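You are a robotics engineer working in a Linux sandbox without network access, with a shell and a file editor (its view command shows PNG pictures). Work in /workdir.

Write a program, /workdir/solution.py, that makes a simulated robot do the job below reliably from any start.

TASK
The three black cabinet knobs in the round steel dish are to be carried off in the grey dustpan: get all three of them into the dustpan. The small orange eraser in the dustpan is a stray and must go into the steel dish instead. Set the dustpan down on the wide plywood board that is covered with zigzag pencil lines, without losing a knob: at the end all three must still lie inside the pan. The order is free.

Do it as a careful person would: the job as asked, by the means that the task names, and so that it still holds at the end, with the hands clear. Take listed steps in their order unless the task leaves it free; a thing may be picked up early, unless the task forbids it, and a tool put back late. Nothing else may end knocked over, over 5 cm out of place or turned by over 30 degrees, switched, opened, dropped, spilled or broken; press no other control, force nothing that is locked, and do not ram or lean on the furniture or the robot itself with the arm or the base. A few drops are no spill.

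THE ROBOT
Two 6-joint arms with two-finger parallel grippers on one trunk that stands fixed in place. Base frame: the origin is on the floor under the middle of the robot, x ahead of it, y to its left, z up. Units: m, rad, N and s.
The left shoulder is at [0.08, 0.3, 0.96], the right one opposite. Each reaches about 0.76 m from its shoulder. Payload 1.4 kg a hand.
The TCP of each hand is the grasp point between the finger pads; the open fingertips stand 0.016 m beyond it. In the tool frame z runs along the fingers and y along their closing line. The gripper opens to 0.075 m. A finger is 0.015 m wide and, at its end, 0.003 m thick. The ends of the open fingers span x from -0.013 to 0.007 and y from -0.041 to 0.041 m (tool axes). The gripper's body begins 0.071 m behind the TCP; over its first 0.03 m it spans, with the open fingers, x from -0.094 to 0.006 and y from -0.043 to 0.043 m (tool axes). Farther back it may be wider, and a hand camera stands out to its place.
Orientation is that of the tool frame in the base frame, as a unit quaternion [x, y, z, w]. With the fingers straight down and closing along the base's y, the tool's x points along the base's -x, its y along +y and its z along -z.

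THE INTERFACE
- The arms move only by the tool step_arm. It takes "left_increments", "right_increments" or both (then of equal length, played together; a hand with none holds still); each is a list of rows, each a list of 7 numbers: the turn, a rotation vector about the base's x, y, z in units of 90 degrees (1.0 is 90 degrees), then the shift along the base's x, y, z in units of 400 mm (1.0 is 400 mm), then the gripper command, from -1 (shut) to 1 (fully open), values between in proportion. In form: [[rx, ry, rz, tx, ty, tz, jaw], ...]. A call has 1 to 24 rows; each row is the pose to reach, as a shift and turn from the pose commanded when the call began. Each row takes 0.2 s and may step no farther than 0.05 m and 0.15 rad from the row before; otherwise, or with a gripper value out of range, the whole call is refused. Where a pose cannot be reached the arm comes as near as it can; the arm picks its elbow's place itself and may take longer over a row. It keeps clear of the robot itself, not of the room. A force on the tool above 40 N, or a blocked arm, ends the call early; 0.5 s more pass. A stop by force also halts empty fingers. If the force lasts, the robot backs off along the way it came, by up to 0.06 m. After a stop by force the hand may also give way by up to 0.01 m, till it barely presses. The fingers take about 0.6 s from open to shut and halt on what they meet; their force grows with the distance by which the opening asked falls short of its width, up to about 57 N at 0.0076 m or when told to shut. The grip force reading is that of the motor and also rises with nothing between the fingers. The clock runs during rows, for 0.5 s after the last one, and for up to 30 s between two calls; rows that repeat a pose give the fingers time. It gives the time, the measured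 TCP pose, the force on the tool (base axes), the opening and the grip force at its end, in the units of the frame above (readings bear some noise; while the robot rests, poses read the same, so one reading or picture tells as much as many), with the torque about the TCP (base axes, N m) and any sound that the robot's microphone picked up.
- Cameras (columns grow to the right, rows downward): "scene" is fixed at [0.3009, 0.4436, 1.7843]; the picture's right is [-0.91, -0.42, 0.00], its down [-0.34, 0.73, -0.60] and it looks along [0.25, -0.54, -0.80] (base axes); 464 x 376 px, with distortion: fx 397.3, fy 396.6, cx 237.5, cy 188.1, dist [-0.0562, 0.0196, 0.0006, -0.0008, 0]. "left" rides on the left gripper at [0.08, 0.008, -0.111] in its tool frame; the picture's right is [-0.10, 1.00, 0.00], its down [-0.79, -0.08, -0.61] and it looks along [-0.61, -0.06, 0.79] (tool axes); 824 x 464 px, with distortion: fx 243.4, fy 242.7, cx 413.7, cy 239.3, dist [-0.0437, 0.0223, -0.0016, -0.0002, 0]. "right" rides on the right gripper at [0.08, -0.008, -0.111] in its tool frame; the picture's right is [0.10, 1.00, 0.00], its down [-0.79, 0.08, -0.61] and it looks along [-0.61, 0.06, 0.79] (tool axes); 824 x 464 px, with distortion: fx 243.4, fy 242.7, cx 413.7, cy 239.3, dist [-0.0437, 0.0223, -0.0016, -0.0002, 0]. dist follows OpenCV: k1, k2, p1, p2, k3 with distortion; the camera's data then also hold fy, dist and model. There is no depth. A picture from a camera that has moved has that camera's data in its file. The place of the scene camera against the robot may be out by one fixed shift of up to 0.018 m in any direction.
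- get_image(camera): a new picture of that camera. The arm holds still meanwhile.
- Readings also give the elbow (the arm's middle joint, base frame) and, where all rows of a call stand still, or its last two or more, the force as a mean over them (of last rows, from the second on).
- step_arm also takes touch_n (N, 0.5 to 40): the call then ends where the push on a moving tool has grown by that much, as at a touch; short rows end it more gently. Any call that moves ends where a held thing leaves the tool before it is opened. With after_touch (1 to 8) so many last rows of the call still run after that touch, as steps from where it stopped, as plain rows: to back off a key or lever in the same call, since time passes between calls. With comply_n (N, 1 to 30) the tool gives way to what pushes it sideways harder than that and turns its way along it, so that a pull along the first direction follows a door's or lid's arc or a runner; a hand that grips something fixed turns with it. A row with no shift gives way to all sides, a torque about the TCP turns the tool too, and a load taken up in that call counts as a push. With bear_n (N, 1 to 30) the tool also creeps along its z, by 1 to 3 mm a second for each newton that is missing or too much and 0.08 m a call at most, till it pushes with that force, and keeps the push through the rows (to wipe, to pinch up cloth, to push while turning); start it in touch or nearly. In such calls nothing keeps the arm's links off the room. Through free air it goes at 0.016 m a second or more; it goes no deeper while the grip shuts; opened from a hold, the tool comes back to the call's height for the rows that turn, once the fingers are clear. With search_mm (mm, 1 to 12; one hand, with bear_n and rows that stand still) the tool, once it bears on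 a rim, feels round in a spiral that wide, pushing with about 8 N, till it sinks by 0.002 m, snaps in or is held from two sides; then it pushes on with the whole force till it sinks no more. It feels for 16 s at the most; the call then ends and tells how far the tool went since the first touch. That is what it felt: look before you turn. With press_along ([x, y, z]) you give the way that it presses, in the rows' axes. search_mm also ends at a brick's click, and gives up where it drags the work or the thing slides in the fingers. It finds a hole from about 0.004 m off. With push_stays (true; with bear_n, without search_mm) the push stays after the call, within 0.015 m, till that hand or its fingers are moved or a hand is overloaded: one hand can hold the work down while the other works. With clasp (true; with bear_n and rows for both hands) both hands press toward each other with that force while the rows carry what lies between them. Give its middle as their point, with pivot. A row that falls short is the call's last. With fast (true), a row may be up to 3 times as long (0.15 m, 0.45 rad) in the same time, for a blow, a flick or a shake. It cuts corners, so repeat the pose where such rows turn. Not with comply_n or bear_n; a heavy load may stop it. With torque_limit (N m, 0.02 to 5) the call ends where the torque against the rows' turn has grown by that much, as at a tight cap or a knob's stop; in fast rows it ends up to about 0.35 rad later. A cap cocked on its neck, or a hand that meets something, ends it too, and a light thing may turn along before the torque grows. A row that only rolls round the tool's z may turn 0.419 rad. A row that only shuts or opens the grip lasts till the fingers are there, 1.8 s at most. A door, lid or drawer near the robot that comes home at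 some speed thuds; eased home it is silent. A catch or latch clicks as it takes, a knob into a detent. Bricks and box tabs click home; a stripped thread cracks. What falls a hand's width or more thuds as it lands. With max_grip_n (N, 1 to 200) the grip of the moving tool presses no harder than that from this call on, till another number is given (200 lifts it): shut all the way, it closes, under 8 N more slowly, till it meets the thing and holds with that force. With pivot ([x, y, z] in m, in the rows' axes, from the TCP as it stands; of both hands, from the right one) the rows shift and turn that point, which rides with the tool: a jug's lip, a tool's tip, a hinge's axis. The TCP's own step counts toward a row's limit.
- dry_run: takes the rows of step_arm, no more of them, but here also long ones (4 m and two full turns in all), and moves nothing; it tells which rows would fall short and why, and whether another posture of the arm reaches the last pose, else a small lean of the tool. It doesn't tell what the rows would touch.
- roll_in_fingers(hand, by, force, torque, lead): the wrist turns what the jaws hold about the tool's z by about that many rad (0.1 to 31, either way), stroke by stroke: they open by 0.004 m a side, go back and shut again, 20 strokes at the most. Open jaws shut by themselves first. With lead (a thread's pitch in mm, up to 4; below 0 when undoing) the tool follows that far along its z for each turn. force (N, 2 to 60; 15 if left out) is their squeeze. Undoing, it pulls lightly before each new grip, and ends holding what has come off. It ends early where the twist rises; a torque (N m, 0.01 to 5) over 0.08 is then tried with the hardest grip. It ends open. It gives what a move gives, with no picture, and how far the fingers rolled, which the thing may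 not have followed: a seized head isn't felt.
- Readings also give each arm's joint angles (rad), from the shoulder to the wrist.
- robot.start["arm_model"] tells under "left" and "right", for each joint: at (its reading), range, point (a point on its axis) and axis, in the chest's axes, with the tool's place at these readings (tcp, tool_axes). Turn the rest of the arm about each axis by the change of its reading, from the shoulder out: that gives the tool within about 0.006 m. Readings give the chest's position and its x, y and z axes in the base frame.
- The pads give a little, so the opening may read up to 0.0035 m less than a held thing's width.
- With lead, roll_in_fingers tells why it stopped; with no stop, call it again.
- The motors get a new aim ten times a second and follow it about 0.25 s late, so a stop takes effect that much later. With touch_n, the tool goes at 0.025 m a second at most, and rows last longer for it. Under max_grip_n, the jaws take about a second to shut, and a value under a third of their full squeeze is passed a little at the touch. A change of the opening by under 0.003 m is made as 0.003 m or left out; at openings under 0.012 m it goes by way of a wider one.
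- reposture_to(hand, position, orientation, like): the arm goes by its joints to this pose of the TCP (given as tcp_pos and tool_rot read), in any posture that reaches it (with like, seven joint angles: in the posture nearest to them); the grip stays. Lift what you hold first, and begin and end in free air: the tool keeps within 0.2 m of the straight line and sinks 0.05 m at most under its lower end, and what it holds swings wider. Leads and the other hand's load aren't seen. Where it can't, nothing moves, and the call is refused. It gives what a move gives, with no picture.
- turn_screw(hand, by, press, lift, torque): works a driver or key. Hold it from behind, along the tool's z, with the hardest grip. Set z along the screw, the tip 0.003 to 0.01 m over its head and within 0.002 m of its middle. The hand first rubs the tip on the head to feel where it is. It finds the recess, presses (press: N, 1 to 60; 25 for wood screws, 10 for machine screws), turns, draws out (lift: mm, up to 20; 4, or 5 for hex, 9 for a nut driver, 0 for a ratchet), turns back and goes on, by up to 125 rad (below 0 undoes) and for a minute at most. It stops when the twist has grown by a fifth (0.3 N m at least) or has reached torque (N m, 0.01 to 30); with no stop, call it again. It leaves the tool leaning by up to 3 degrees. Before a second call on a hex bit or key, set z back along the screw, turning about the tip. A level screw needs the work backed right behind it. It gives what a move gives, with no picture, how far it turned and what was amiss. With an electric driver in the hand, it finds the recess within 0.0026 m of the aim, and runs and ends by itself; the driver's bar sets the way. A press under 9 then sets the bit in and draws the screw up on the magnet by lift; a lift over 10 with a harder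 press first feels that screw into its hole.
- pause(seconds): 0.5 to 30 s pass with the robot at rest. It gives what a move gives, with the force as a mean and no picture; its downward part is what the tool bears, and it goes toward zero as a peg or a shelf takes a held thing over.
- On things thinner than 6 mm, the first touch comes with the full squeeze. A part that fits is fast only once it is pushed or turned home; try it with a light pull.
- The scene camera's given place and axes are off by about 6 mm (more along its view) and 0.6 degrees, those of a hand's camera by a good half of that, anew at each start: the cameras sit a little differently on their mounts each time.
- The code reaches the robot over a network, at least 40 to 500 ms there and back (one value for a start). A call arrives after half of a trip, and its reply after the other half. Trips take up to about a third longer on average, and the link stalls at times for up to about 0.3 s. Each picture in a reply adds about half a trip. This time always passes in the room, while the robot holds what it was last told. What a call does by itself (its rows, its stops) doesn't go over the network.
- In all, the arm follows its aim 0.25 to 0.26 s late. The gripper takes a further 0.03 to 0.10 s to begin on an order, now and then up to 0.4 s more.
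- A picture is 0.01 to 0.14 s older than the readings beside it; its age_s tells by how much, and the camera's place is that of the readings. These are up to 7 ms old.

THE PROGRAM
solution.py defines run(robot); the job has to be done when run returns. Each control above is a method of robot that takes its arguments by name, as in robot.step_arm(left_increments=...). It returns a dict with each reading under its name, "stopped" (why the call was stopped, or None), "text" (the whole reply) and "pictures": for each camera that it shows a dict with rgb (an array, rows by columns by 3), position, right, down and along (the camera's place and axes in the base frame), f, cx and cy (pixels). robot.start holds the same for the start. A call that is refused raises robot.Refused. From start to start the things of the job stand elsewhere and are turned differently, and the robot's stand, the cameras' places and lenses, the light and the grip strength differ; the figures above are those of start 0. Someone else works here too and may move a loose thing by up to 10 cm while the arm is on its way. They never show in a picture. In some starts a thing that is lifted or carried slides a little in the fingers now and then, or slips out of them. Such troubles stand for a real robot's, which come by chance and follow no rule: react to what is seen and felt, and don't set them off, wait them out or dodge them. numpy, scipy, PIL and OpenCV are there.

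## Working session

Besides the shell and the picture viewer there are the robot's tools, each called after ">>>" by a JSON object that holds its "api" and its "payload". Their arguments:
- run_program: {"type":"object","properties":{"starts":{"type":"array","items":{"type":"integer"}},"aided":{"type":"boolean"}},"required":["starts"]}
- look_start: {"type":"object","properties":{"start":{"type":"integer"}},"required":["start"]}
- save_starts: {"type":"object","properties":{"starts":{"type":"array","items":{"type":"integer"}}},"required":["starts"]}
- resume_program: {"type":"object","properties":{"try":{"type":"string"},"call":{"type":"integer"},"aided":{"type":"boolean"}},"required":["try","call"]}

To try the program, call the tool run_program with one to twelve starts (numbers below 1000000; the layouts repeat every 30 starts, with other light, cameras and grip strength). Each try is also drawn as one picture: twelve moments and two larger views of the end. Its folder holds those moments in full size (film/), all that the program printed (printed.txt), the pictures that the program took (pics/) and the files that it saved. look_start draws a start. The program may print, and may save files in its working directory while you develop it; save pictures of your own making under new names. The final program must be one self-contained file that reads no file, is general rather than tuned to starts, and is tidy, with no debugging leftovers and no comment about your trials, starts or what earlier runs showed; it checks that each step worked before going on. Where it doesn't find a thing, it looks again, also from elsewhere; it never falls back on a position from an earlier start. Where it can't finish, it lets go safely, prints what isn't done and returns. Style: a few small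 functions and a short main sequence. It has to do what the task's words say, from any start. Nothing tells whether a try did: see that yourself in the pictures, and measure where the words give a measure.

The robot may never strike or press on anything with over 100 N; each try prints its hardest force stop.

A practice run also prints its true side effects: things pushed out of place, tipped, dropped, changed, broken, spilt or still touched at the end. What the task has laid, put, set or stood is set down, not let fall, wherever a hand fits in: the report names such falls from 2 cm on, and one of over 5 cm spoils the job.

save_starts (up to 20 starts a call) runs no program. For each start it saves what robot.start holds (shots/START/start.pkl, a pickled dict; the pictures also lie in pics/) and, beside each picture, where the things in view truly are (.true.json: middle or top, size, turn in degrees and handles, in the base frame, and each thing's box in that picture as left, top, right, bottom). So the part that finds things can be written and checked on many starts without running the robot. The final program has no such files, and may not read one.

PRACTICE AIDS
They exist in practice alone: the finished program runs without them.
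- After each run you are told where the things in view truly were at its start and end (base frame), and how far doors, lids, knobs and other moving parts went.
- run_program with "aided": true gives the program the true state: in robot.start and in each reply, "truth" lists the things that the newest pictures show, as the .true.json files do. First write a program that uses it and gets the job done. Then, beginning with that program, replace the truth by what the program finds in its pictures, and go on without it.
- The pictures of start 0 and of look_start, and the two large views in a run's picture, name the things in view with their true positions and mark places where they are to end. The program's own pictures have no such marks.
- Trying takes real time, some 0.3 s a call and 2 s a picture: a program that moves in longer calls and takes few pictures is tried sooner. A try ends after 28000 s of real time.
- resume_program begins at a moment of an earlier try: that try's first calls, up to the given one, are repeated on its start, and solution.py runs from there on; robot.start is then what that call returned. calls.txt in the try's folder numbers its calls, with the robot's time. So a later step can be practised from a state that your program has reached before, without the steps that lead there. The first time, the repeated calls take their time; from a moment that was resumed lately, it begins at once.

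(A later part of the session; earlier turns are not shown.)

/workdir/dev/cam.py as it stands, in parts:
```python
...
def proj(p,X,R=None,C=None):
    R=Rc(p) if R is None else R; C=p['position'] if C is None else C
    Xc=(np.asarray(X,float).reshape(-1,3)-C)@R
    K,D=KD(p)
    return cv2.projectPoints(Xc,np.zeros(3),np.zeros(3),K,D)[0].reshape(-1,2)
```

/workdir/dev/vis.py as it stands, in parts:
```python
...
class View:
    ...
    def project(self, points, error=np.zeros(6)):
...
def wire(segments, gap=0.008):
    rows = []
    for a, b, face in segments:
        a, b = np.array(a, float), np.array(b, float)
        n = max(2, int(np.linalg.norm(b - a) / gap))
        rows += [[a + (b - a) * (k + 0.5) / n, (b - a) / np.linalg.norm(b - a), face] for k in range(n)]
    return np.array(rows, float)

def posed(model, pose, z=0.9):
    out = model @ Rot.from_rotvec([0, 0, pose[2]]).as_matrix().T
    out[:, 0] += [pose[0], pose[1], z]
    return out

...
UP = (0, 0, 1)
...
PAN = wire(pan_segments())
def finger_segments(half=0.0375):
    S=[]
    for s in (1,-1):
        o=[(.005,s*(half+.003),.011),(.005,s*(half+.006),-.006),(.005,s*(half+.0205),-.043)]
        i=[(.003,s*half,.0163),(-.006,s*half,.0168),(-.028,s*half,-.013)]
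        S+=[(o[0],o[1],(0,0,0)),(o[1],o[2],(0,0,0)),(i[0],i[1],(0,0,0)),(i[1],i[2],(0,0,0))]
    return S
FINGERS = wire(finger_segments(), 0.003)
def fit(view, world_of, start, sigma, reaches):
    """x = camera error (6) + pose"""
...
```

View /workdir/dev/z.png

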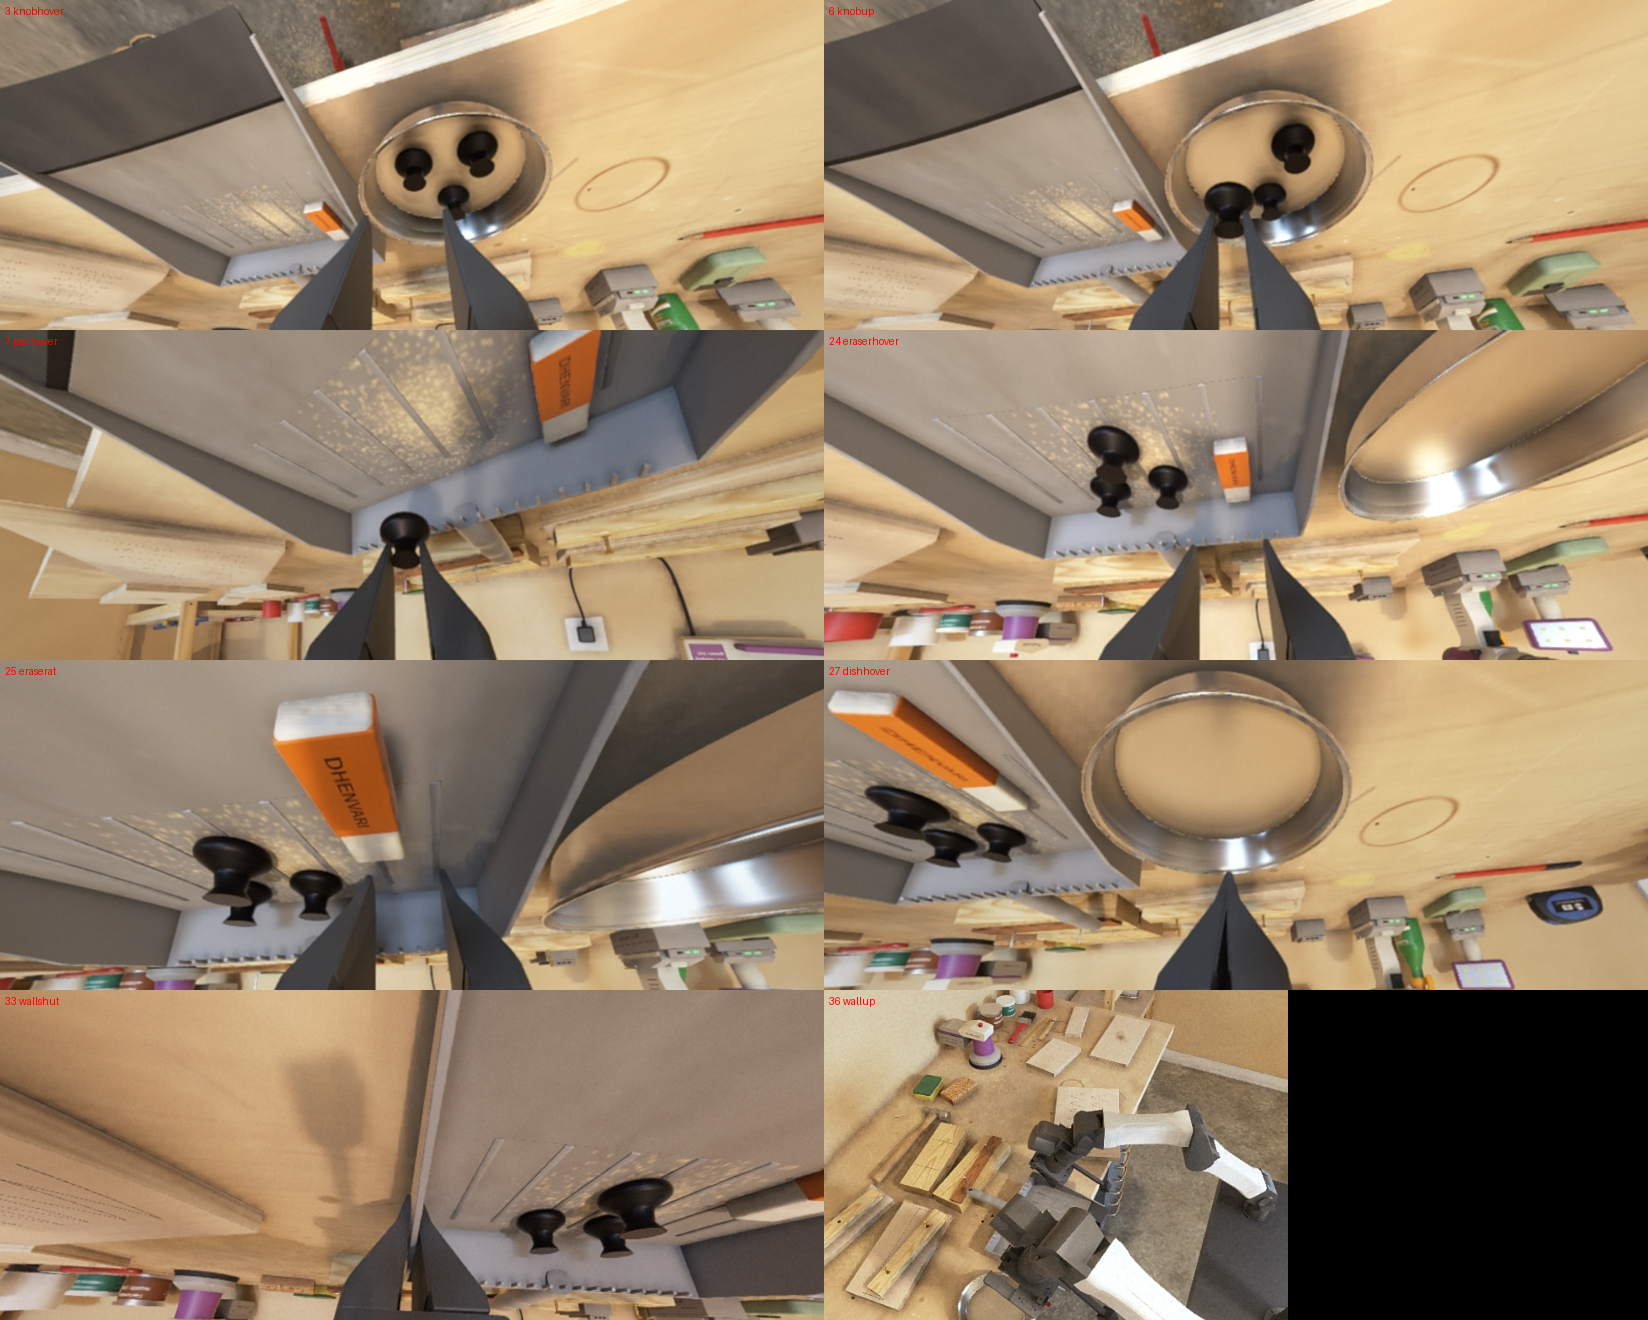

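```bash
cd /workdir
cd dev; cat > lib2.py <<'EOF'
import pickle
TIP=np.array([0,0,.012]); BENCH=.9
LOG=[]
def save(): pickle.dump(LOG,open('log.pkl','wb'))
def turned(yaw,tilt): return Rot.from_euler('ZY',[yaw,np.pi-tilt])
class Arm:
    def __init__(s,robot,h):
        s.r=robot; s.h=h; s.last=robot.start; s.jaw=1; s.err=np.zeros(6); s.side=1 if h=='left' else -1
        s.base=np.array([.06,.3*s.side])
        v=View(robot.start['pictures'][h]); P,R=s.read()
        s.cam=R.inv().apply(v.place-P); s.camR=R.inv()*v.axes; s.cam_true=s.cam.copy()
    def read(s): return np.array(s.last[s.h+'_tcp_pos']),Rot.from_quat(s.last[s.h+'_tool_rot'])
    def pose(s):
        P,R=s.read(); T=Rot.from_rotvec(s.err[:3])*R
        return P+R.apply(s.cam)+s.err[3:]+T.apply(TIP-s.cam_true),T
    @property
    def width(s): return s.last[s.h+'_grip_width']
    def stretch(s,tip,R):
        W=tip-R.apply([.0438,0,.1784]); out=W[:2]-s.base; r=np.linalg.norm(out); z=R.apply([0,0,1]); z=np.array([z[:2]@out/r,z[2]])
        return np.linalg.norm([r-.02,W[2]-.96]-.074*z/np.linalg.norm(z))
    def tilt(s,stops,least=20,limit=.499):
        for t in np.radians(np.arange(least,58.)):
            if all(s.stretch(np.array(p),turned(y,t))<limit for p,y in stops): break
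        return t
    def heading(s,p): return np.arctan2(p[1]-s.base[1],p[0]-s.base[0])
    def lean(s,p,yaw=None,least=20):
        yaw=s.heading(p) if yaw is None else yaw
        return turned(yaw,s.tilt([(p,yaw)],least))
    def rel(s,d,rv=np.zeros(3),step=0.03,**kw):
        d=np.array(d,float); rv=np.array(rv,float)
        n=int(min(24,max(1,np.ceil(np.linalg.norm(d)/step),np.ceil(np.linalg.norm(rv)/0.1))))
        rows=[[*(rv*k/n/(np.pi/2)),*(d*k/n/0.4),s.jaw] for k in range(1,n+1)]
        s.last=s.r.step_arm(**{s.h+'_increments':[[float(v) for v in r] for r in rows]},**kw)
        p,r=s.pose(); h=s.h; o=s.last
        print('%.1f'%o['time_s'],h[0],'d',(d*1000).round(0),'at',p.round(4),np.round(r.as_euler('ZYX',degrees=True),1),'F',o[h+'_force'],'T',o[h+'_wrist_torque'],'w',o[h+'_grip_width'],o[h+'_finger_force'],'q4 %.2f'%o[h+'_joint angles'][3],o['stopped'] or '',[l for l in o['text'].split('\n') if not l.startswith(('left_','right_','time_s','chest')) and 'joints allow' not in l] or '')
        LOG.append(dict(kind='move',hand=h,d=d,rv=rv,reply={k:v for k,v in o.items() if k!='pictures'}))
    def move(s,P,R=None,tol=None,**kw):
        R=s.pose()[1] if R is None else R
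        for _ in range(3):
            p,r=s.pose()
            s.rel((np.array(P)-R.apply(TIP))-(p-r.apply(TIP)),(R*r.inv()).as_rotvec(),**kw)
            if tol is None or np.linalg.norm(s.pose()[0]-P)<tol: break
    def lower(s,P,R,give=.012):
        lost=0
        for _ in range(10):
            z=s.pose()[0][2]; gap=z-P[2]
            if gap<.0015 or lost>give: break
            down=np.clip(.65*gap,.004,.03)
            s.move([P[0],P[1],z-down],R,step=.012)
            sunk=z-s.pose()[0][2]; lost=lost+down-sunk if sunk<.3*down else 0
        print('   lowered',((s.pose()[0]-P)*1000).round(1),'lost',round(lost,4))
    def grip(s,width,**kw):
        s.jaw=width/.0375-1; s.rel([0,0,0],**kw)
    def snap(s,tag='',cam=None):
        cam=cam or s.h
        o=s.r.get_image(camera=cam); p=o['pictures'][cam]
        LOG.append(dict(kind='pic',cam=cam,tag=tag,pic=p,truth=o.get('truth'),err=s.err.copy(),cam_true=s.cam_true.copy(),reply={k:v for k,v in s.last.items() if k!='pictures'}))
        for n in ('dustpan','cabinet knob','eraser','steel parts dish','penciled shelf panel'):
            if things(o['truth'],n): TR[n]=things(o['truth'],n)
        show(tag); v=View(p)
        if cam!='scene':
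            F=wire(finger_segments(s.width/2),0.003)[:,0]; tv=s.toolview(p)
            for side in (F[F[:,1]>0],F[F[:,1]<0]):
                m=np.zeros_like(v.usable); cv2.fillConvexPoly(m,cv2.convexHull(tv.project(side).astype(np.int32)),1)
                v.usable[cv2.dilate(m,np.ones((7,7)))>0]=0
            v.usable[280:]=0
        return v
    def toolview(s,p):
        v=View(p); v.place=s.cam_true; v.axes=s.camR; return v
    def calib_fingers(s,v):
        x,q,n=fit(s.toolview(v.pic),lambda _:FINGERS,np.zeros(6),[0,0,0,.004,.004,.004],[14,10,6,3,2])
        s.cam_true=s.cam_true+x[3:]; print('fingers',s.h,(x[3:]*1000).round(1),q,n)
    def calib(s,v,first=False):
        sig=np.r_[np.radians([3,3,3]),.005,.005,.005] if first else np.r_[np.radians([.7,.7,.7]),.002,.002,.002]
        d=TR['steel parts dish'][0]['centre']
        W=np.concatenate([posed(PAN,pan_pose()),posed(DISH,(d[0],d[1],0))])
        best=None
        for e0 in ([np.r_[np.radians([0,a,b]),0,0,0] for a in (-4,0,4) for b in (-4,0,4)] if first else [s.err]):
            r=fit(v,lambda _:W,e0,sig,[20,14,10,6,4,2] if first else [10,6,4,2])
            if best is None or r[1]>best[1]: best=r
        x,q,n=best
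        if q>.45: s.err=x
        print('calib',s.h,np.degrees(x[:3]).round(2),(x[3:]*1000).round(1),'%.2f'%q,n); LOG[-1]['fit']=best
def ring(r,z,n):
    a=np.linspace(0,2*np.pi,n+1); P=np.c_[r*np.cos(a),r*np.sin(a),0*a+z]
    return [(P[i],P[i+1],UP) for i in range(n)]
DISH=wire(ring(.0735,.041,24))
TR={}; SHOWN={}
def things(tr,name): return [t for t in tr if t['name']==name and 'centre' in t]
def pan_pose():
    t=TR['dustpan'][0]; a=np.radians(t['yaw']+180); a=(a+np.pi)%(2*np.pi)-np.pi
    return np.array([t['centre'][0]-.038*np.cos(a),t['centre'][1]-.038*np.sin(a),a])
def show(tag):
    out=[]
    for n,ts in TR.items():
        for t in ts:
            key=(n,tuple(t['centre']),t['tilt'])
            if key not in SHOWN: SHOWN[key]=1; out.append('%s %s y%d t%d'%(n.split()[-1],t['centre'],t['yaw'],t['tilt']))
    print('   PIC',tag,'; '.join(out))
def at(pose,x,y,z): return np.array([pose[0]+x*np.cos(pose[2])-y*np.sin(pose[2]),pose[1]+x*np.sin(pose[2])+y*np.cos(pose[2]),z])
def inside(pose,p):
    d=Rot.from_euler('z',-pose[2]).apply([p[0]-pose[0],p[1]-pose[1],0]); return -.09<d[0]<.08 and abs(d[1])<.12
EOF
cat > main2.py <<'EOF'
def over(a):
    p,r=a.pose()
    if p[2]<.96: a.move([p[0]-.01,p[1],.98],tol=.012)
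    a.jaw=1; a.move([0.45,a.side*0.22,1.09],turned(-a.side*.14,.42))
def approach(a,find,width,tag):
    for _ in range(4):
        P,R=find(); a.jaw=width/.0375-1
        H=P+[0,0,.06]-.025*np.r_[R.apply([0,0,1])[:2]/np.linalg.norm(R.apply([0,0,1])[:2]),0]
        yaw=np.arctan2(*R.apply([0,0,1])[1::-1]); t=np.degrees(np.arccos(-R.apply([0,0,1])[2]))
        a.move(H,a.lean(H,yaw,t)); a.calib(a.snap(tag+'_hover'))
        if np.linalg.norm(find()[0]-P)>.008: continue
        a.move(P+[0,0,.03]+(H-P)*[.3,.3,0],R); a.calib(a.snap(tag+'_near'))
        if np.linalg.norm(find()[0]-P)>.008: continue
        a.lower(P,R); a.snap(tag+'_at')
        if np.linalg.norm(find()[0]-P)>.008: a.move(H,R); continue
        return P,R
def lift(a,z,least):
    p,r=a.pose(); yaw=np.arctan2(*r.apply([0,0,1])[1::-1]); H=np.array([p[0],p[1],z]); a.move(H,a.lean(H,yaw,least),tol=.006,step=.02)
def run(robot):
    try: job(robot)
    finally: save()
def job(robot):
    Lf,Rt=Arm(robot,'left'),Arm(robot,'right')
    for a in (Lf,Rt):
        p,r=a.pose(); a.move([min(p[0],0.38),p[1],0.985]); over(a)
    Lf.snap('over','scene')
    for a in (Lf,Rt):
        v=a.snap('over'); a.calib_fingers(v); a.calib(v,True)
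    for _ in range(9):
        out=sorted([t['centre'] for t in TR['cabinet knob'] if not inside(pan_pose(),t['centre'])])
        d=TR['steel parts dish'][0]['centre']; e=TR['eraser'][0]['centre']
        if out:
            k=np.array(out[0])
            def find():
                t=min(TR['cabinet knob'],key=lambda t:np.linalg.norm(t['centre']-k)); P=np.array([*t['centre'][:2],t['foot_top_z'][0]+.007]); return P,Lf.lean(P+[0,0,.02])
            P,R=approach(Lf,find,.044,'knob'); Lf.grip(0,max_grip_n=30); up=Lf.pose()[0][2]-P[2]+.007
            lift(Lf,.968,20); Lf.snap('knob_up')
            if Lf.width>.005:
                others=[t['centre'] for t in TR['cabinet knob']+TR['eraser']]
                spots=[(.035,.012),(.035,-.038),(-.02,.005),(-.02,-.045),(-.02,.055),(.035,.06)]
                sp=[s for s in spots if min(np.linalg.norm(at(pan_pose(),*s,0)[:2]-o[:2]) for o in others)>.04][0]
                H=at(pan_pose(),sp[0]-.02,sp[1],.968); Lf.move(H,Lf.lean(H),step=.02); Lf.calib(Lf.snap('put_hover'))
                if Lf.width>.005:
                    Q=at(pan_pose(),*sp,.902+up); Lf.lower(Q,Lf.lean(Q+[0,0,.02])); Lf.snap('put_at'); Lf.grip(.044); lift(Lf,.965,20)
        elif np.hypot(e[0]-d[0],e[1]-d[1])>.05:
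            def find():
                t=TR['eraser'][0]; yaw=(np.radians(t['yaw'])+np.pi/2)%np.pi-np.pi/2; P=at((*t['centre'][:2],yaw),-.006,0,t['foot_top_z'][0]+.007); return P,Lf.lean(P+[0,0,.02],yaw)
            P,R=approach(Lf,find,.038,'eraser'); Lf.grip(0,max_grip_n=30); up=Lf.pose()[0][2]-P[2]+.007
            t=np.degrees(np.arccos(-R.apply([0,0,1])[2])); lift(Lf,.968,t); Lf.snap('eraser_up')
            if Lf.width>.005:
                H=np.array([d[0]-.015,d[1],.968]); Lf.move(H,Lf.lean(H,None,t),step=.02); Lf.calib(Lf.snap('dish_hover'))
                if Lf.width>.005:
                    d=TR['steel parts dish'][0]['centre']; Q=np.array([d[0],d[1],.912+up]); Lf.lower(Q,Lf.lean(Q,None,t)); Lf.snap('dish_at'); Lf.grip(.04); lift(Lf,.965,20)
        else: break
        over(Lf); Lf.calib(Lf.snap('over'))
    Lf.move([.42,.36,1.09],turned(0,.42)); Lf.snap('parked','scene')
    for _ in range(3):
        Rt.calib(Rt.snap('over')); b=TR['penciled shelf panel'][0]['centre']; pp=pan_pose()
        if np.hypot(pp[0]-b[0],pp[1]-b[1])<.04: break
        goal=np.array([b[0]-.01,b[1],-.3]); G=(.02,-.12)
        def find():
            pp=pan_pose(); P=at(pp,*G,TR['dustpan'][0]['foot_top_z'][0]+.028)
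            return P,turned(pp[2],Rt.tilt([(at(pp,*G,.985),pp[2]),(at(goal,*G,.985),goal[2])],30,.505))
        P,R=approach(Rt,find,.034,'wall'); pp=pan_pose(); Rt.grip(0,max_grip_n=200); Rt.snap('wall_shut'); z0=Rt.pose()[0][2]
        level=Rot.from_rotvec(np.radians([2,-1,0]))
        P=Rt.pose()[0]; Rt.move([P[0],P[1],z0+.042],level*R,tol=.005,step=.008); Rt.snap('wall_up'); Rt.snap('wall_up','scene')
        for k in range(1,7):
            if Rt.width<.001: break
            f=k/6; mid=pp+(goal-pp)*[f**3 if goal[0]>pp[0] else f,f,f]
            Rt.move(at(mid,*G,z0+.042),Rot.from_euler('z',mid[2]-pp[2])*level*R,step=.012); Rt.snap('carry')
        Rt.snap('carry','scene')
        if Rt.width>.001:
            R2=Rot.from_euler('z',goal[2]-pp[2])*R; Rt.lower(at(goal,*G,z0+.016),R2,.018); Rt.snap('set')
        Rt.grip(.034); p,r=Rt.pose(); Rt.move(p+[-.02,0,.05],r,tol=.01); Rt.jaw=1; Rt.move([0.45,-.33,1.09],turned(0,.42)); Rt.snap('end'); Rt.snap('end','scene')
EOF
cat vis.py lib2.py main2.py > ../solution.py
```

```text
(no output)
```

>>> {"api": "run_program", "payload": {"starts": [0,3,15], "aided": true}}

```text
start 0: the program ran to its end; ended at 161 s after 145 calls; force stops 0; side effects: none; picture: runs/005_start0/film.png
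truly, at the start (base frame, m): cabinet knob middle [0.54, 0.265, 0.926], turned 0.0 degrees; dustpan middle [0.598, 0.03, 0.932], turned -180.0 degrees; cabinet knob middle [0.54, 0.215, 0.926], turned 0.0 degrees; eraser middle [0.6, 0.1, 0.909], turned 0.0 degrees; steel parts dish middle [0.565, 0.24, 0.921], turned 0.0 degrees; cabinet knob middle [0.59, 0.24, 0.926], turned 0.0 degrees; dustpan top [0.56, 0.03, 0.905], turned -180.0 degrees; penciled shelf panel middle [0.598, -0.389, 0.909], turned -70.0 degrees; second nail middle [0.798, -0.134, 0.958], slid to 0.0 (shut 0.0, open 0.026)
truly, at the end (base frame, m): cabinet knob middle [0.613, -0.447, 0.934], turned -43.0 degrees; dustpan middle [0.624, -0.411, 0.95], turned 162.0 degrees; cabinet knob middle [0.628, -0.398, 0.934], turned -35.0 degrees; eraser middle [0.57, 0.243, 0.92], turned -6.0 degrees; steel parts dish middle [0.565, 0.24, 0.921], turned 0.0 degrees; cabinet knob middle [0.572, -0.387, 0.934], turned -39.0 degrees; dustpan top [0.588, -0.399, 0.923], turned 162.0 degrees; penciled shelf panel middle [0.598, -0.389, 0.909], turned -70.0 degrees; vise jaw middle [0.526, 0.75, 0.961], slid to 0.05 (shut 0.0, open 0.08)
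truly, parts that move: second nail slides from 0 (shut) to 26 (open) mm: 0 at the start, 0 to 0 on the way, 0 at the end; second cleat screw slides from 0 (shut) to 24 (open) mm: 0 at the start, 0 to 0 on the way, 0 at the end; first cleat screw slides from 0 (shut) to 24 (open) mm: 0 at the start, 0 to 0 on the way, 0 at the end; first nail slides from 0 (shut) to 26 (open) mm: 0 at the start, 0 to 0 on the way, 0 at the end; cordless drill chuck turns from 0 (shut) to 360 (open) degrees: 0 at the start, 0 to 0 on the way, 0 at the end; cordless drill trigger slides from 0 (shut) to 8 (open) mm: -0 at the start, -0 to -0 on the way, -0 at the end; vise jaw slides from 0 (shut) to 80 (open) mm: 50 at the start, 50 to 50 on the way, 50 at the end
4.8 r d [ -2. -71.  -2.] at [ 0.5621 -0.3688  0.973 ] [166.2  38.3 176.6] F [-4.5, 0.9, -5.4] T [-0.44, 0.05, -0.03] w 0.0028 56.5 q4 1.22  
   PIC carry dustpan [0.605, -0.265, 0.98] y168 t2; knob [0.598, -0.303, 0.964] y-38 t2; knob [0.608, -0.252, 0.964] y-29 t2; knob [0.551, -0.247, 0.962] y-34 t2
147.2 r d [  4. -71.  -3.] at [ 0.5672 -0.4395  0.9763] [163.7  38.9 176.9] F [-13.4, 5.0, -8.0] T [-0.4, -0.03, -0.1] w 0.0028 57.3 q4 1.07  
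   PIC carry dustpan [0.615, -0.339, 0.982] y165 t3; knob [0.606, -0.377, 0.967] y-40 t2; knob [0.619, -0.327, 0.966] y-32 t2; knob [0.562, -0.319, 0.964] y-36 t2
149.5 r d [  5. -70.  -7.] at [ 0.5736 -0.5061  0.9689] [160.9  38.1 176.8] F [-9.0, 4.7, -6.7] T [-0.41, 0.05, -0.01] w 0.0028 56.8 q4 0.79  
   PIC carry dustpan [0.626, -0.41, 0.973] y162 t2; knob [0.615, -0.447, 0.958] y-43 t2; knob [0.63, -0.398, 0.957] y-35 t2; knob [0.574, -0.387, 0.956] y-39 t2
   PIC carry 
151.4 r d [ -2.  -3. -16.] at [ 0.5723 -0.5103  0.9602] [162.8  37.3 179.5] F [-2.1, -0.4, -1.8] T [-0.32, 0.19, 0.06] w 0.0028 57.0 q4 0.81  
152.4 r d [ -1.   1. -11.] at [ 0.5726 -0.5056  0.9446] [161.3  36.7 177.4] F [2.4, -3.4, 0.5] T [0.15, 0.3, 0.14] w 0.0028 56.9 q4 0.88  
   lowered [0.9 4.  1. ] lost 0
   PIC set dustpan [0.624, -0.411, 0.95] y162 t0; knob [0.613, -0.447, 0.934] y-43 t0; knob [0.628, -0.398, 0.934] y-35 t0; knob [0.572, -0.387, 0.934] y-39 t0
154.3 r d [0. 0. 0.] at [ 0.5722 -0.5059  0.9441] [161.1  36.6 177.4] F [-2.3, 0.5, -1.2] T [-0.01, -0.01, 0.01] w 0.0337 0.0 q4 0.88  ["right hand out of reach, approached as far as the arm can: row 1 (row 1: the arm can't take that pose from this posture; short by 0.0 m and 0.07 rad)"]
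155.5 r d [-20.   0.  50.] at [ 0.562  -0.5048  1.005 ] [160.9  35.7 177.3] F [-7.0, 2.3, -2.3] T [-0.01, -0.06, -0.02] w 0.0337 0.1 q4 0.37  
156.5 r d [-10.  -1. -11.] at [ 0.5555 -0.5083  1.0061] [161.6  39.1 178. ] F [-12.5, 5.2, -5.5] T [-0.09, -0.08, 0.0] w 0.0337 0.0 q4 0.78  
157.5 r d [ -3.   2. -12.] at [ 0.55   -0.5061  0.987 ] [161.3  35.4 177.2] F [1.2, 0.5, 1.5] T [-0.04, 0.04, -0.01] w 0.0337 0.1 q4 0.77  
160.2 r d [-98. 174. 104.] at [ 0.4545 -0.3365  1.0822] [-180.    24.4 -179.1] F [7.8, -1.2, 5.8] T [0.0, 0.05, 0.0] w 0.075 0.0 q4 0.78  ['right hand out of reach, approached as far as the arm can: row 8 (row 8: joint 4 at its end (1 is at the shoulder); short by 0.009 m and 0.017 rad)']
   PIC end 
   PIC end 
   PIC over 
calib right [ 1.18 -2.45  1.23] [ 2.1  5.5 -6.9] 0.64 198

start 3: the program ran to its end; ended at 156 s after 159 calls; force stops 0; side effects: none; picture: runs/005_start3/film.png
truly, at the start (base frame, m): cabinet knob middle [0.59, 0.315, 0.926], turned 0.0 degrees; dustpan middle [0.648, 0.08, 0.932], turned -180.0 degrees; cabinet knob middle [0.59, 0.265, 0.926], turned 0.0 degrees; eraser middle [0.65, 0.15, 0.909], turned 0.0 degrees; steel parts dish middle [0.615, 0.29, 0.921], turned 0.0 degrees; cabinet knob middle [0.64, 0.29, 0.926], turned 0.0 degrees; dustpan top [0.61, 0.08, 0.905], turned -180.0 degrees; penciled shelf panel middle [0.634, -0.272, 0.909], turned 91.0 degrees
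truly, at the end (base frame, m): cabinet knob middle [0.648, -0.319, 0.934], turned -42.0 degrees; dustpan middle [0.66, -0.282, 0.95], turned 163.0 degrees; cabinet knob middle [0.66, -0.269, 0.934], turned -33.0 degrees; eraser middle [0.62, 0.291, 0.92], turned -1.0 degrees; steel parts dish middle [0.615, 0.29, 0.921], turned 0.0 degrees; cabinet knob middle [0.607, -0.262, 0.934], turned -39.0 degrees; dustpan top [0.624, -0.271, 0.923], turned 163.0 degrees; penciled shelf panel middle [0.634, -0.272, 0.909], turned 91.0 degrees
truly, parts that move: second cleat screw slides from 0 (shut) to 24 (open) mm: 0 at the start, 0 to 0 on the way, 0 at the end; first nail slides from 0 (shut) to 26 (open) mm: 0 at the start, 0 to 0 on the way, 0 at the end; second nail slides from 0 (shut) to 26 (open) mm: 0 at the start, 0 to 0 on the way, 0 at the end; first cleat screw slides from 0 (shut) to 24 (open) mm: 0 at the start, 0 to 0 on the way, 0 at the end; cordless drill chuck turns from 0 (shut) to 360 (open) degrees: 0 at the start, 0 to 0 on the way, 0 at the end
F [-4.3, 1.7, -5.1] T [-0.44, 0.09, -0.02] w 0.0027 54.5 q4 1.54  
   PIC carry dustpan [0.655, -0.282, 0.983] y163 t2; knob [0.644, -0.319, 0.966] y-42 t2; knob [0.656, -0.269, 0.967] y-33 t2; knob [0.602, -0.262, 0.967] y-39 t2
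   PIC carry 
142.3 r d [  2.   1. -21.] at [ 0.6061 -0.3942  0.9604] [162.3  51.3 179.1] F [-4.3, -0.5, -2.3] T [-0.37, 0.15, 0.04] w 0.0027 53.7 q4 1.54  
143.2 r d [  2.   2. -11.] at [ 0.609  -0.3929  0.9537] [162.7  51.6 179.9] F [-0.4, -0.7, -1.2] T [-0.34, 0.18, 0.04] w 0.0027 54.1 q4 1.55  
144.0 r d [-1.  0. -7.] at [ 0.6101 -0.3923  0.9484] [162.7  51.7 179.9] F [1.1, -0.9, -0.5] T [-0.32, 0.22, -0.02] w 0.0027 53.6 q4 1.56  
144.8 r d [-2. -0. -4.] at [ 0.6099 -0.3917  0.948 ] [162.9  51.5 179.7] F [-1.8, 0.1, -2.3] T [-0.36, 0.01, -0.05] w 0.0027 54.0 q4 1.56  
145.7 r d [-2. -1. -4.] at [ 0.6098 -0.3919  0.9464] [162.5  51.5 179.6] F [-1.7, -0.4, -2.4] T [-0.3, 0.01, -0.04] w 0.0027 53.9 q4 1.57  
146.5 r d [-2. -1. -4.] at [ 0.6101 -0.3917  0.9454] [162.5  51.7 179.5] F [-4.2, 0.3, -2.1] T [-0.3, -0.07, 0.01] w 0.0027 54.1 q4 1.57  
147.4 r d [-2. -1. -4.] at [ 0.6096 -0.3929  0.9456] [162.3  51.8 179.4] F [6.6, -0.8, -0.6] T [-0.28, -0.01, -0.01] w 0.0027 53.8 q4 1.57  
148.2 r d [-2.  0. -4.] at [ 0.6099 -0.3923  0.9455] [162.3  51.8 179.4] F [5.0, -1.7, 0.5] T [-0.24, -0.05, 0.08] w 0.0027 54.2 q4 1.57  
149.1 r d [-2. -0. -4.] at [ 0.6098 -0.3924  0.9452] [162.5  51.8 179.5] F [4.5, -1.0, 1.1] T [-0.21, -0.08, 0.03] w 0.0027 54.1 q4 1.58  
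149.9 r d [-2. -0. -4.] at [ 0.6099 -0.3923  0.945 ] [162.4  51.8 179.6] F [5.3, -1.2, 1.4] T [-0.11, 0.2, 0.02] w 0.0027 53.9 q4 1.58  
   lowered [2.3 0.2 2.1] lost 0.0187
   PIC set dustpan [0.66, -0.282, 0.95] y163 t0; knob [0.648, -0.319, 0.934] y-42 t0; knob [0.66, -0.269, 0.934] y-33 t0; knob [0.607, -0.262, 0.934] y-39 t0
151.2 r d [0. 0. 0.] at [ 0.6098 -0.3922  0.9447] [162.2  51.8 179.5] F [3.2, -1.6, 1.1] T [-0.06, 0.03, 0.02] w 0.0337 0.0 q4 1.58  
152.3 r d [-20.   0.  50.] at [ 0.5892 -0.3902  0.9831] [162.2  50.8 179.3] F [-0.1, -0.3, -3.1] T [-0.06, -0.06, -0.01] w 0.0337 0.1 q4 1.55  
153.1 r d [ 1. -2. 11.] at [ 0.5893 -0.3904  0.994 ] [162.   51.6 179. ] F [-0.2, -0.1, -1.9] T [0.02, -0.09, -0.01] w 0.0337 0.1 q4 1.54  
155.0 r d [-135.   58.  100.] at [ 0.4486 -0.3351  1.1016] [ 178.6   24.8 -179.7] F [0.6, -0.9, 1.4] T [-0.03, -0.03, -0.09] w 0.075 0.1 q4 0.89  
   PIC end 
   PIC end 
   PIC over 
calib right [-1.49  1.75  2.03] [-2.  -2.8 -5.5] 0.79 184

start 15: the program ran to its end; ended at 165 s after 145 calls; force stops 0; side effects: none; picture: runs/005_start15/film.png
truly, at the start (base frame, m): cabinet knob middle [0.54, 0.215, 0.926], turned 0.0 degrees; dustpan middle [0.598, -0.02, 0.932], turned -180.0 degrees; cabinet knob middle [0.54, 0.165, 0.926], turned 0.0 degrees; eraser middle [0.6, 0.05, 0.909], turned 0.0 degrees; steel parts dish middle [0.565, 0.19, 0.921], turned 0.0 degrees; cabinet knob middle [0.59, 0.19, 0.926], turned 0.0 degrees; dustpan top [0.56, -0.02, 0.905], turned -180.0 degrees; penciled shelf panel middle [0.684, -0.413, 0.909], turned 2.0 degrees; vise handle middle [0.417, 0.7, 0.946], turned to -0.0 degrees (shut 0.0, open 360.0); second nail middle [0.798, -0.184, 0.958], slid to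 0.0 (shut 0.0, open 0.026); vise jaw middle [0.526, 0.7, 0.961], slid to 0.05 (shut 0.0, open 0.08); first cleat screw middle [0.825, 0.223, 0.945], slid to 0.0 (shut 0.0, open 0.024); trim strip middle [0.795, -0.124, 0.941], turned -87.0 degrees; cleat middle [0.819, 0.153, 0.927], turned -95.0 degrees; pine batten middle [0.807, -0.12, 0.919], turned -94.0 degrees
truly, at the end (base frame, m): cabinet knob middle [0.705, -0.446, 0.934], turned -43.0 degrees; dustpan middle [0.714, -0.415, 0.95], turned 163.0 degrees; cabinet knob middle [0.718, -0.391, 0.934], turned -32.0 degrees; eraser middle [0.569, 0.19, 0.92], turned -12.0 degrees; steel parts dish middle [0.565, 0.19, 0.921], turned 0.0 degrees; cabinet knob middle [0.661, -0.383, 0.934], turned -39.0 degrees; dustpan top [0.678, -0.403, 0.923], turned 163.0 degrees; penciled shelf panel middle [0.684, -0.413, 0.909], turned 2.0 degrees; vise handle middle [0.417, 0.7, 0.946], turned to -0.0 degrees (shut 0.0, open 360.0); vise jaw middle [0.526, 0.7, 0.961], slid to 0.05 (shut 0.0, open 0.08); trim strip middle [0.795, -0.124, 0.941], turned -87.0 degrees; cordless drill chuck middle [0.848, 0.46, 1.102], turned to 0.0 degrees (shut 0.0, open 360.0)
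truly, parts that move: vise handle turns from 0 (shut) to 360 (open) degrees: -0 at the start, -0 to -0 on the way, -0 at the end; second nail slides from 0 (shut) to 26 (open) mm: 0 at the start, 0 to 0 on the way, 0 at the end; vise jaw slides from 0 (shut) to 80 (open) mm: 50 at the start, 50 to 50 on the way, 50 at the end; first cleat screw slides from 0 (shut) to 24 (open) mm: 0 at the start, 0 to 0 on the way, 0 at the end; second cleat screw slides from 0 (shut) to 24 (open) mm: 0 at the start, 0 to 0 on the way, 0 at the end; first nail slides from 0 (shut) to 26 (open) mm: 0 at the start, 0 to 0 on the way, 0 at the end; cordless drill chuck turns from 0 (shut) to 360 (open) degrees: 0 at the start, 0 to 0 on the way, 0 at the end; cordless drill trigger slides from 0 (shut) to 8 (open) mm: -0 at the start, -0 to -0 on the way, -0 at the end
.961] y-24 t2; knob [0.552, -0.191, 0.96] y-31 t2
146.3 r d [ 18. -66.  -3.] at [ 0.5934 -0.4013  0.9741] [165.5  53.6 175.8] F [-6.4, 1.7, -4.9] T [-0.48, -0.04, -0.09] w 0.0028 51.9 q4 1.66  
   PIC carry dustpan [0.635, -0.28, 0.98] y168 t3; knob [0.629, -0.312, 0.963] y-37 t2; knob [0.637, -0.255, 0.965] y-27 t2; knob [0.579, -0.253, 0.963] y-33 t2
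148.9 r d [ 23. -67.  -7.] at [ 0.6151 -0.4692  0.9678] [162.7  51.9 176.5] F [-12.5, 5.1, -6.2] T [-0.5, -0.06, -0.07] w 0.0028 51.6 q4 1.42  
   PIC carry dustpan [0.664, -0.348, 0.973] y165 t2; knob [0.657, -0.38, 0.956] y-40 t2; knob [0.667, -0.324, 0.958] y-30 t2; knob [0.61, -0.318, 0.958] y-36 t2
151.5 r d [ 43. -64.  -1.] at [ 0.6614 -0.5324  0.9685] [160.6  52.4 176.8] F [-14.0, 6.6, -5.8] T [-0.31, -0.06, -0.01] w 0.0028 51.9 q4 0.92  
   PIC carry dustpan [0.716, -0.412, 0.968] y163 t3; knob [0.707, -0.444, 0.951] y-43 t2; knob [0.72, -0.388, 0.953] y-32 t2; knob [0.663, -0.38, 0.952] y-39 t2
   PIC carry 
153.6 r d [ -4.  -1. -17.] at [ 0.6598 -0.5353  0.9551] [162.1  52.2 178.9] F [14.2, -6.1, 2.2] T [-0.2, 0.56, -0.08] w 0.0028 52.1 q4 0.97  
154.6 r d [-2.  2. -9.] at [ 0.6602 -0.5333  0.9539] [163.   52.2 179.9] F [-6.3, 2.8, -3.8] T [-0.32, -0.01, -0.05] w 0.0028 51.8 q4 0.98  
155.6 r d [-2. -0. -8.] at [ 0.6604 -0.5341  0.9539] [163.   52.2 179.9] F [3.3, -1.2, 2.0] T [-0.33, 0.38, 0.05] w 0.0028 51.9 q4 0.98  
156.8 r d [-3.  1. -8.] at [ 0.6607 -0.5332  0.953 ] [ 163.3   52.2 -179.6] F [-4.5, 2.2, -0.1] T [-0.34, 0.09, 0.06] w 0.0028 52.0 q4 0.98  
   lowered [ 3.   0.4 11.7] lost 0.0233
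   PIC set dustpan [0.714, -0.415, 0.95] y163 t0; knob [0.705, -0.446, 0.934] y-43 t1; knob [0.718, -0.391, 0.934] y-32 t1; knob [0.661, -0.383, 0.934] y-39 t1
158.4 r d [0. 0. 0.] at [ 0.6609 -0.533   0.9536] [161.4  52.3 178.9] F [0.6, -0.6, 0.5] T [-0.07, 0.05, 0.02] w 0.0336 0.0 q4 0.98  
159.7 r d [-20.   0.  50.] at [ 0.6438 -0.53    0.9888] [160.8  51.1 177.9] F [9.3, -3.0, 0.7] T [0.03, 0.1, -0.03] w 0.0336 0.1 q4 0.93  
160.6 r d [-3. -3. 15.] at [ 0.6412 -0.5331  1.0071] [161.4  52.6 178.7] F [11.9, -4.1, 3.3] T [0.1, 0.11, -0.08] w 0.0336 0.1 q4 0.93  
163.4 r d [-187.  200.   87.] at [ 0.4429 -0.3324  1.092 ] [178.8  23.6 179.9] F [-5.5, 0.2, -6.4] T [0.04, -0.11, 0.1] w 0.0749 0.1 q4 0.91  
   PIC end knob [0.705, -0.446, 0.934] y-43 t0; knob [0.718, -0.391, 0.934] y-32 t0; knob [0.661, -0.383, 0.934] y-39 t0
   PIC end 
   PIC over 
calib right [-1.1   3.31  1.36] [-8.4 -9.9  5.2] 0.78 203
```

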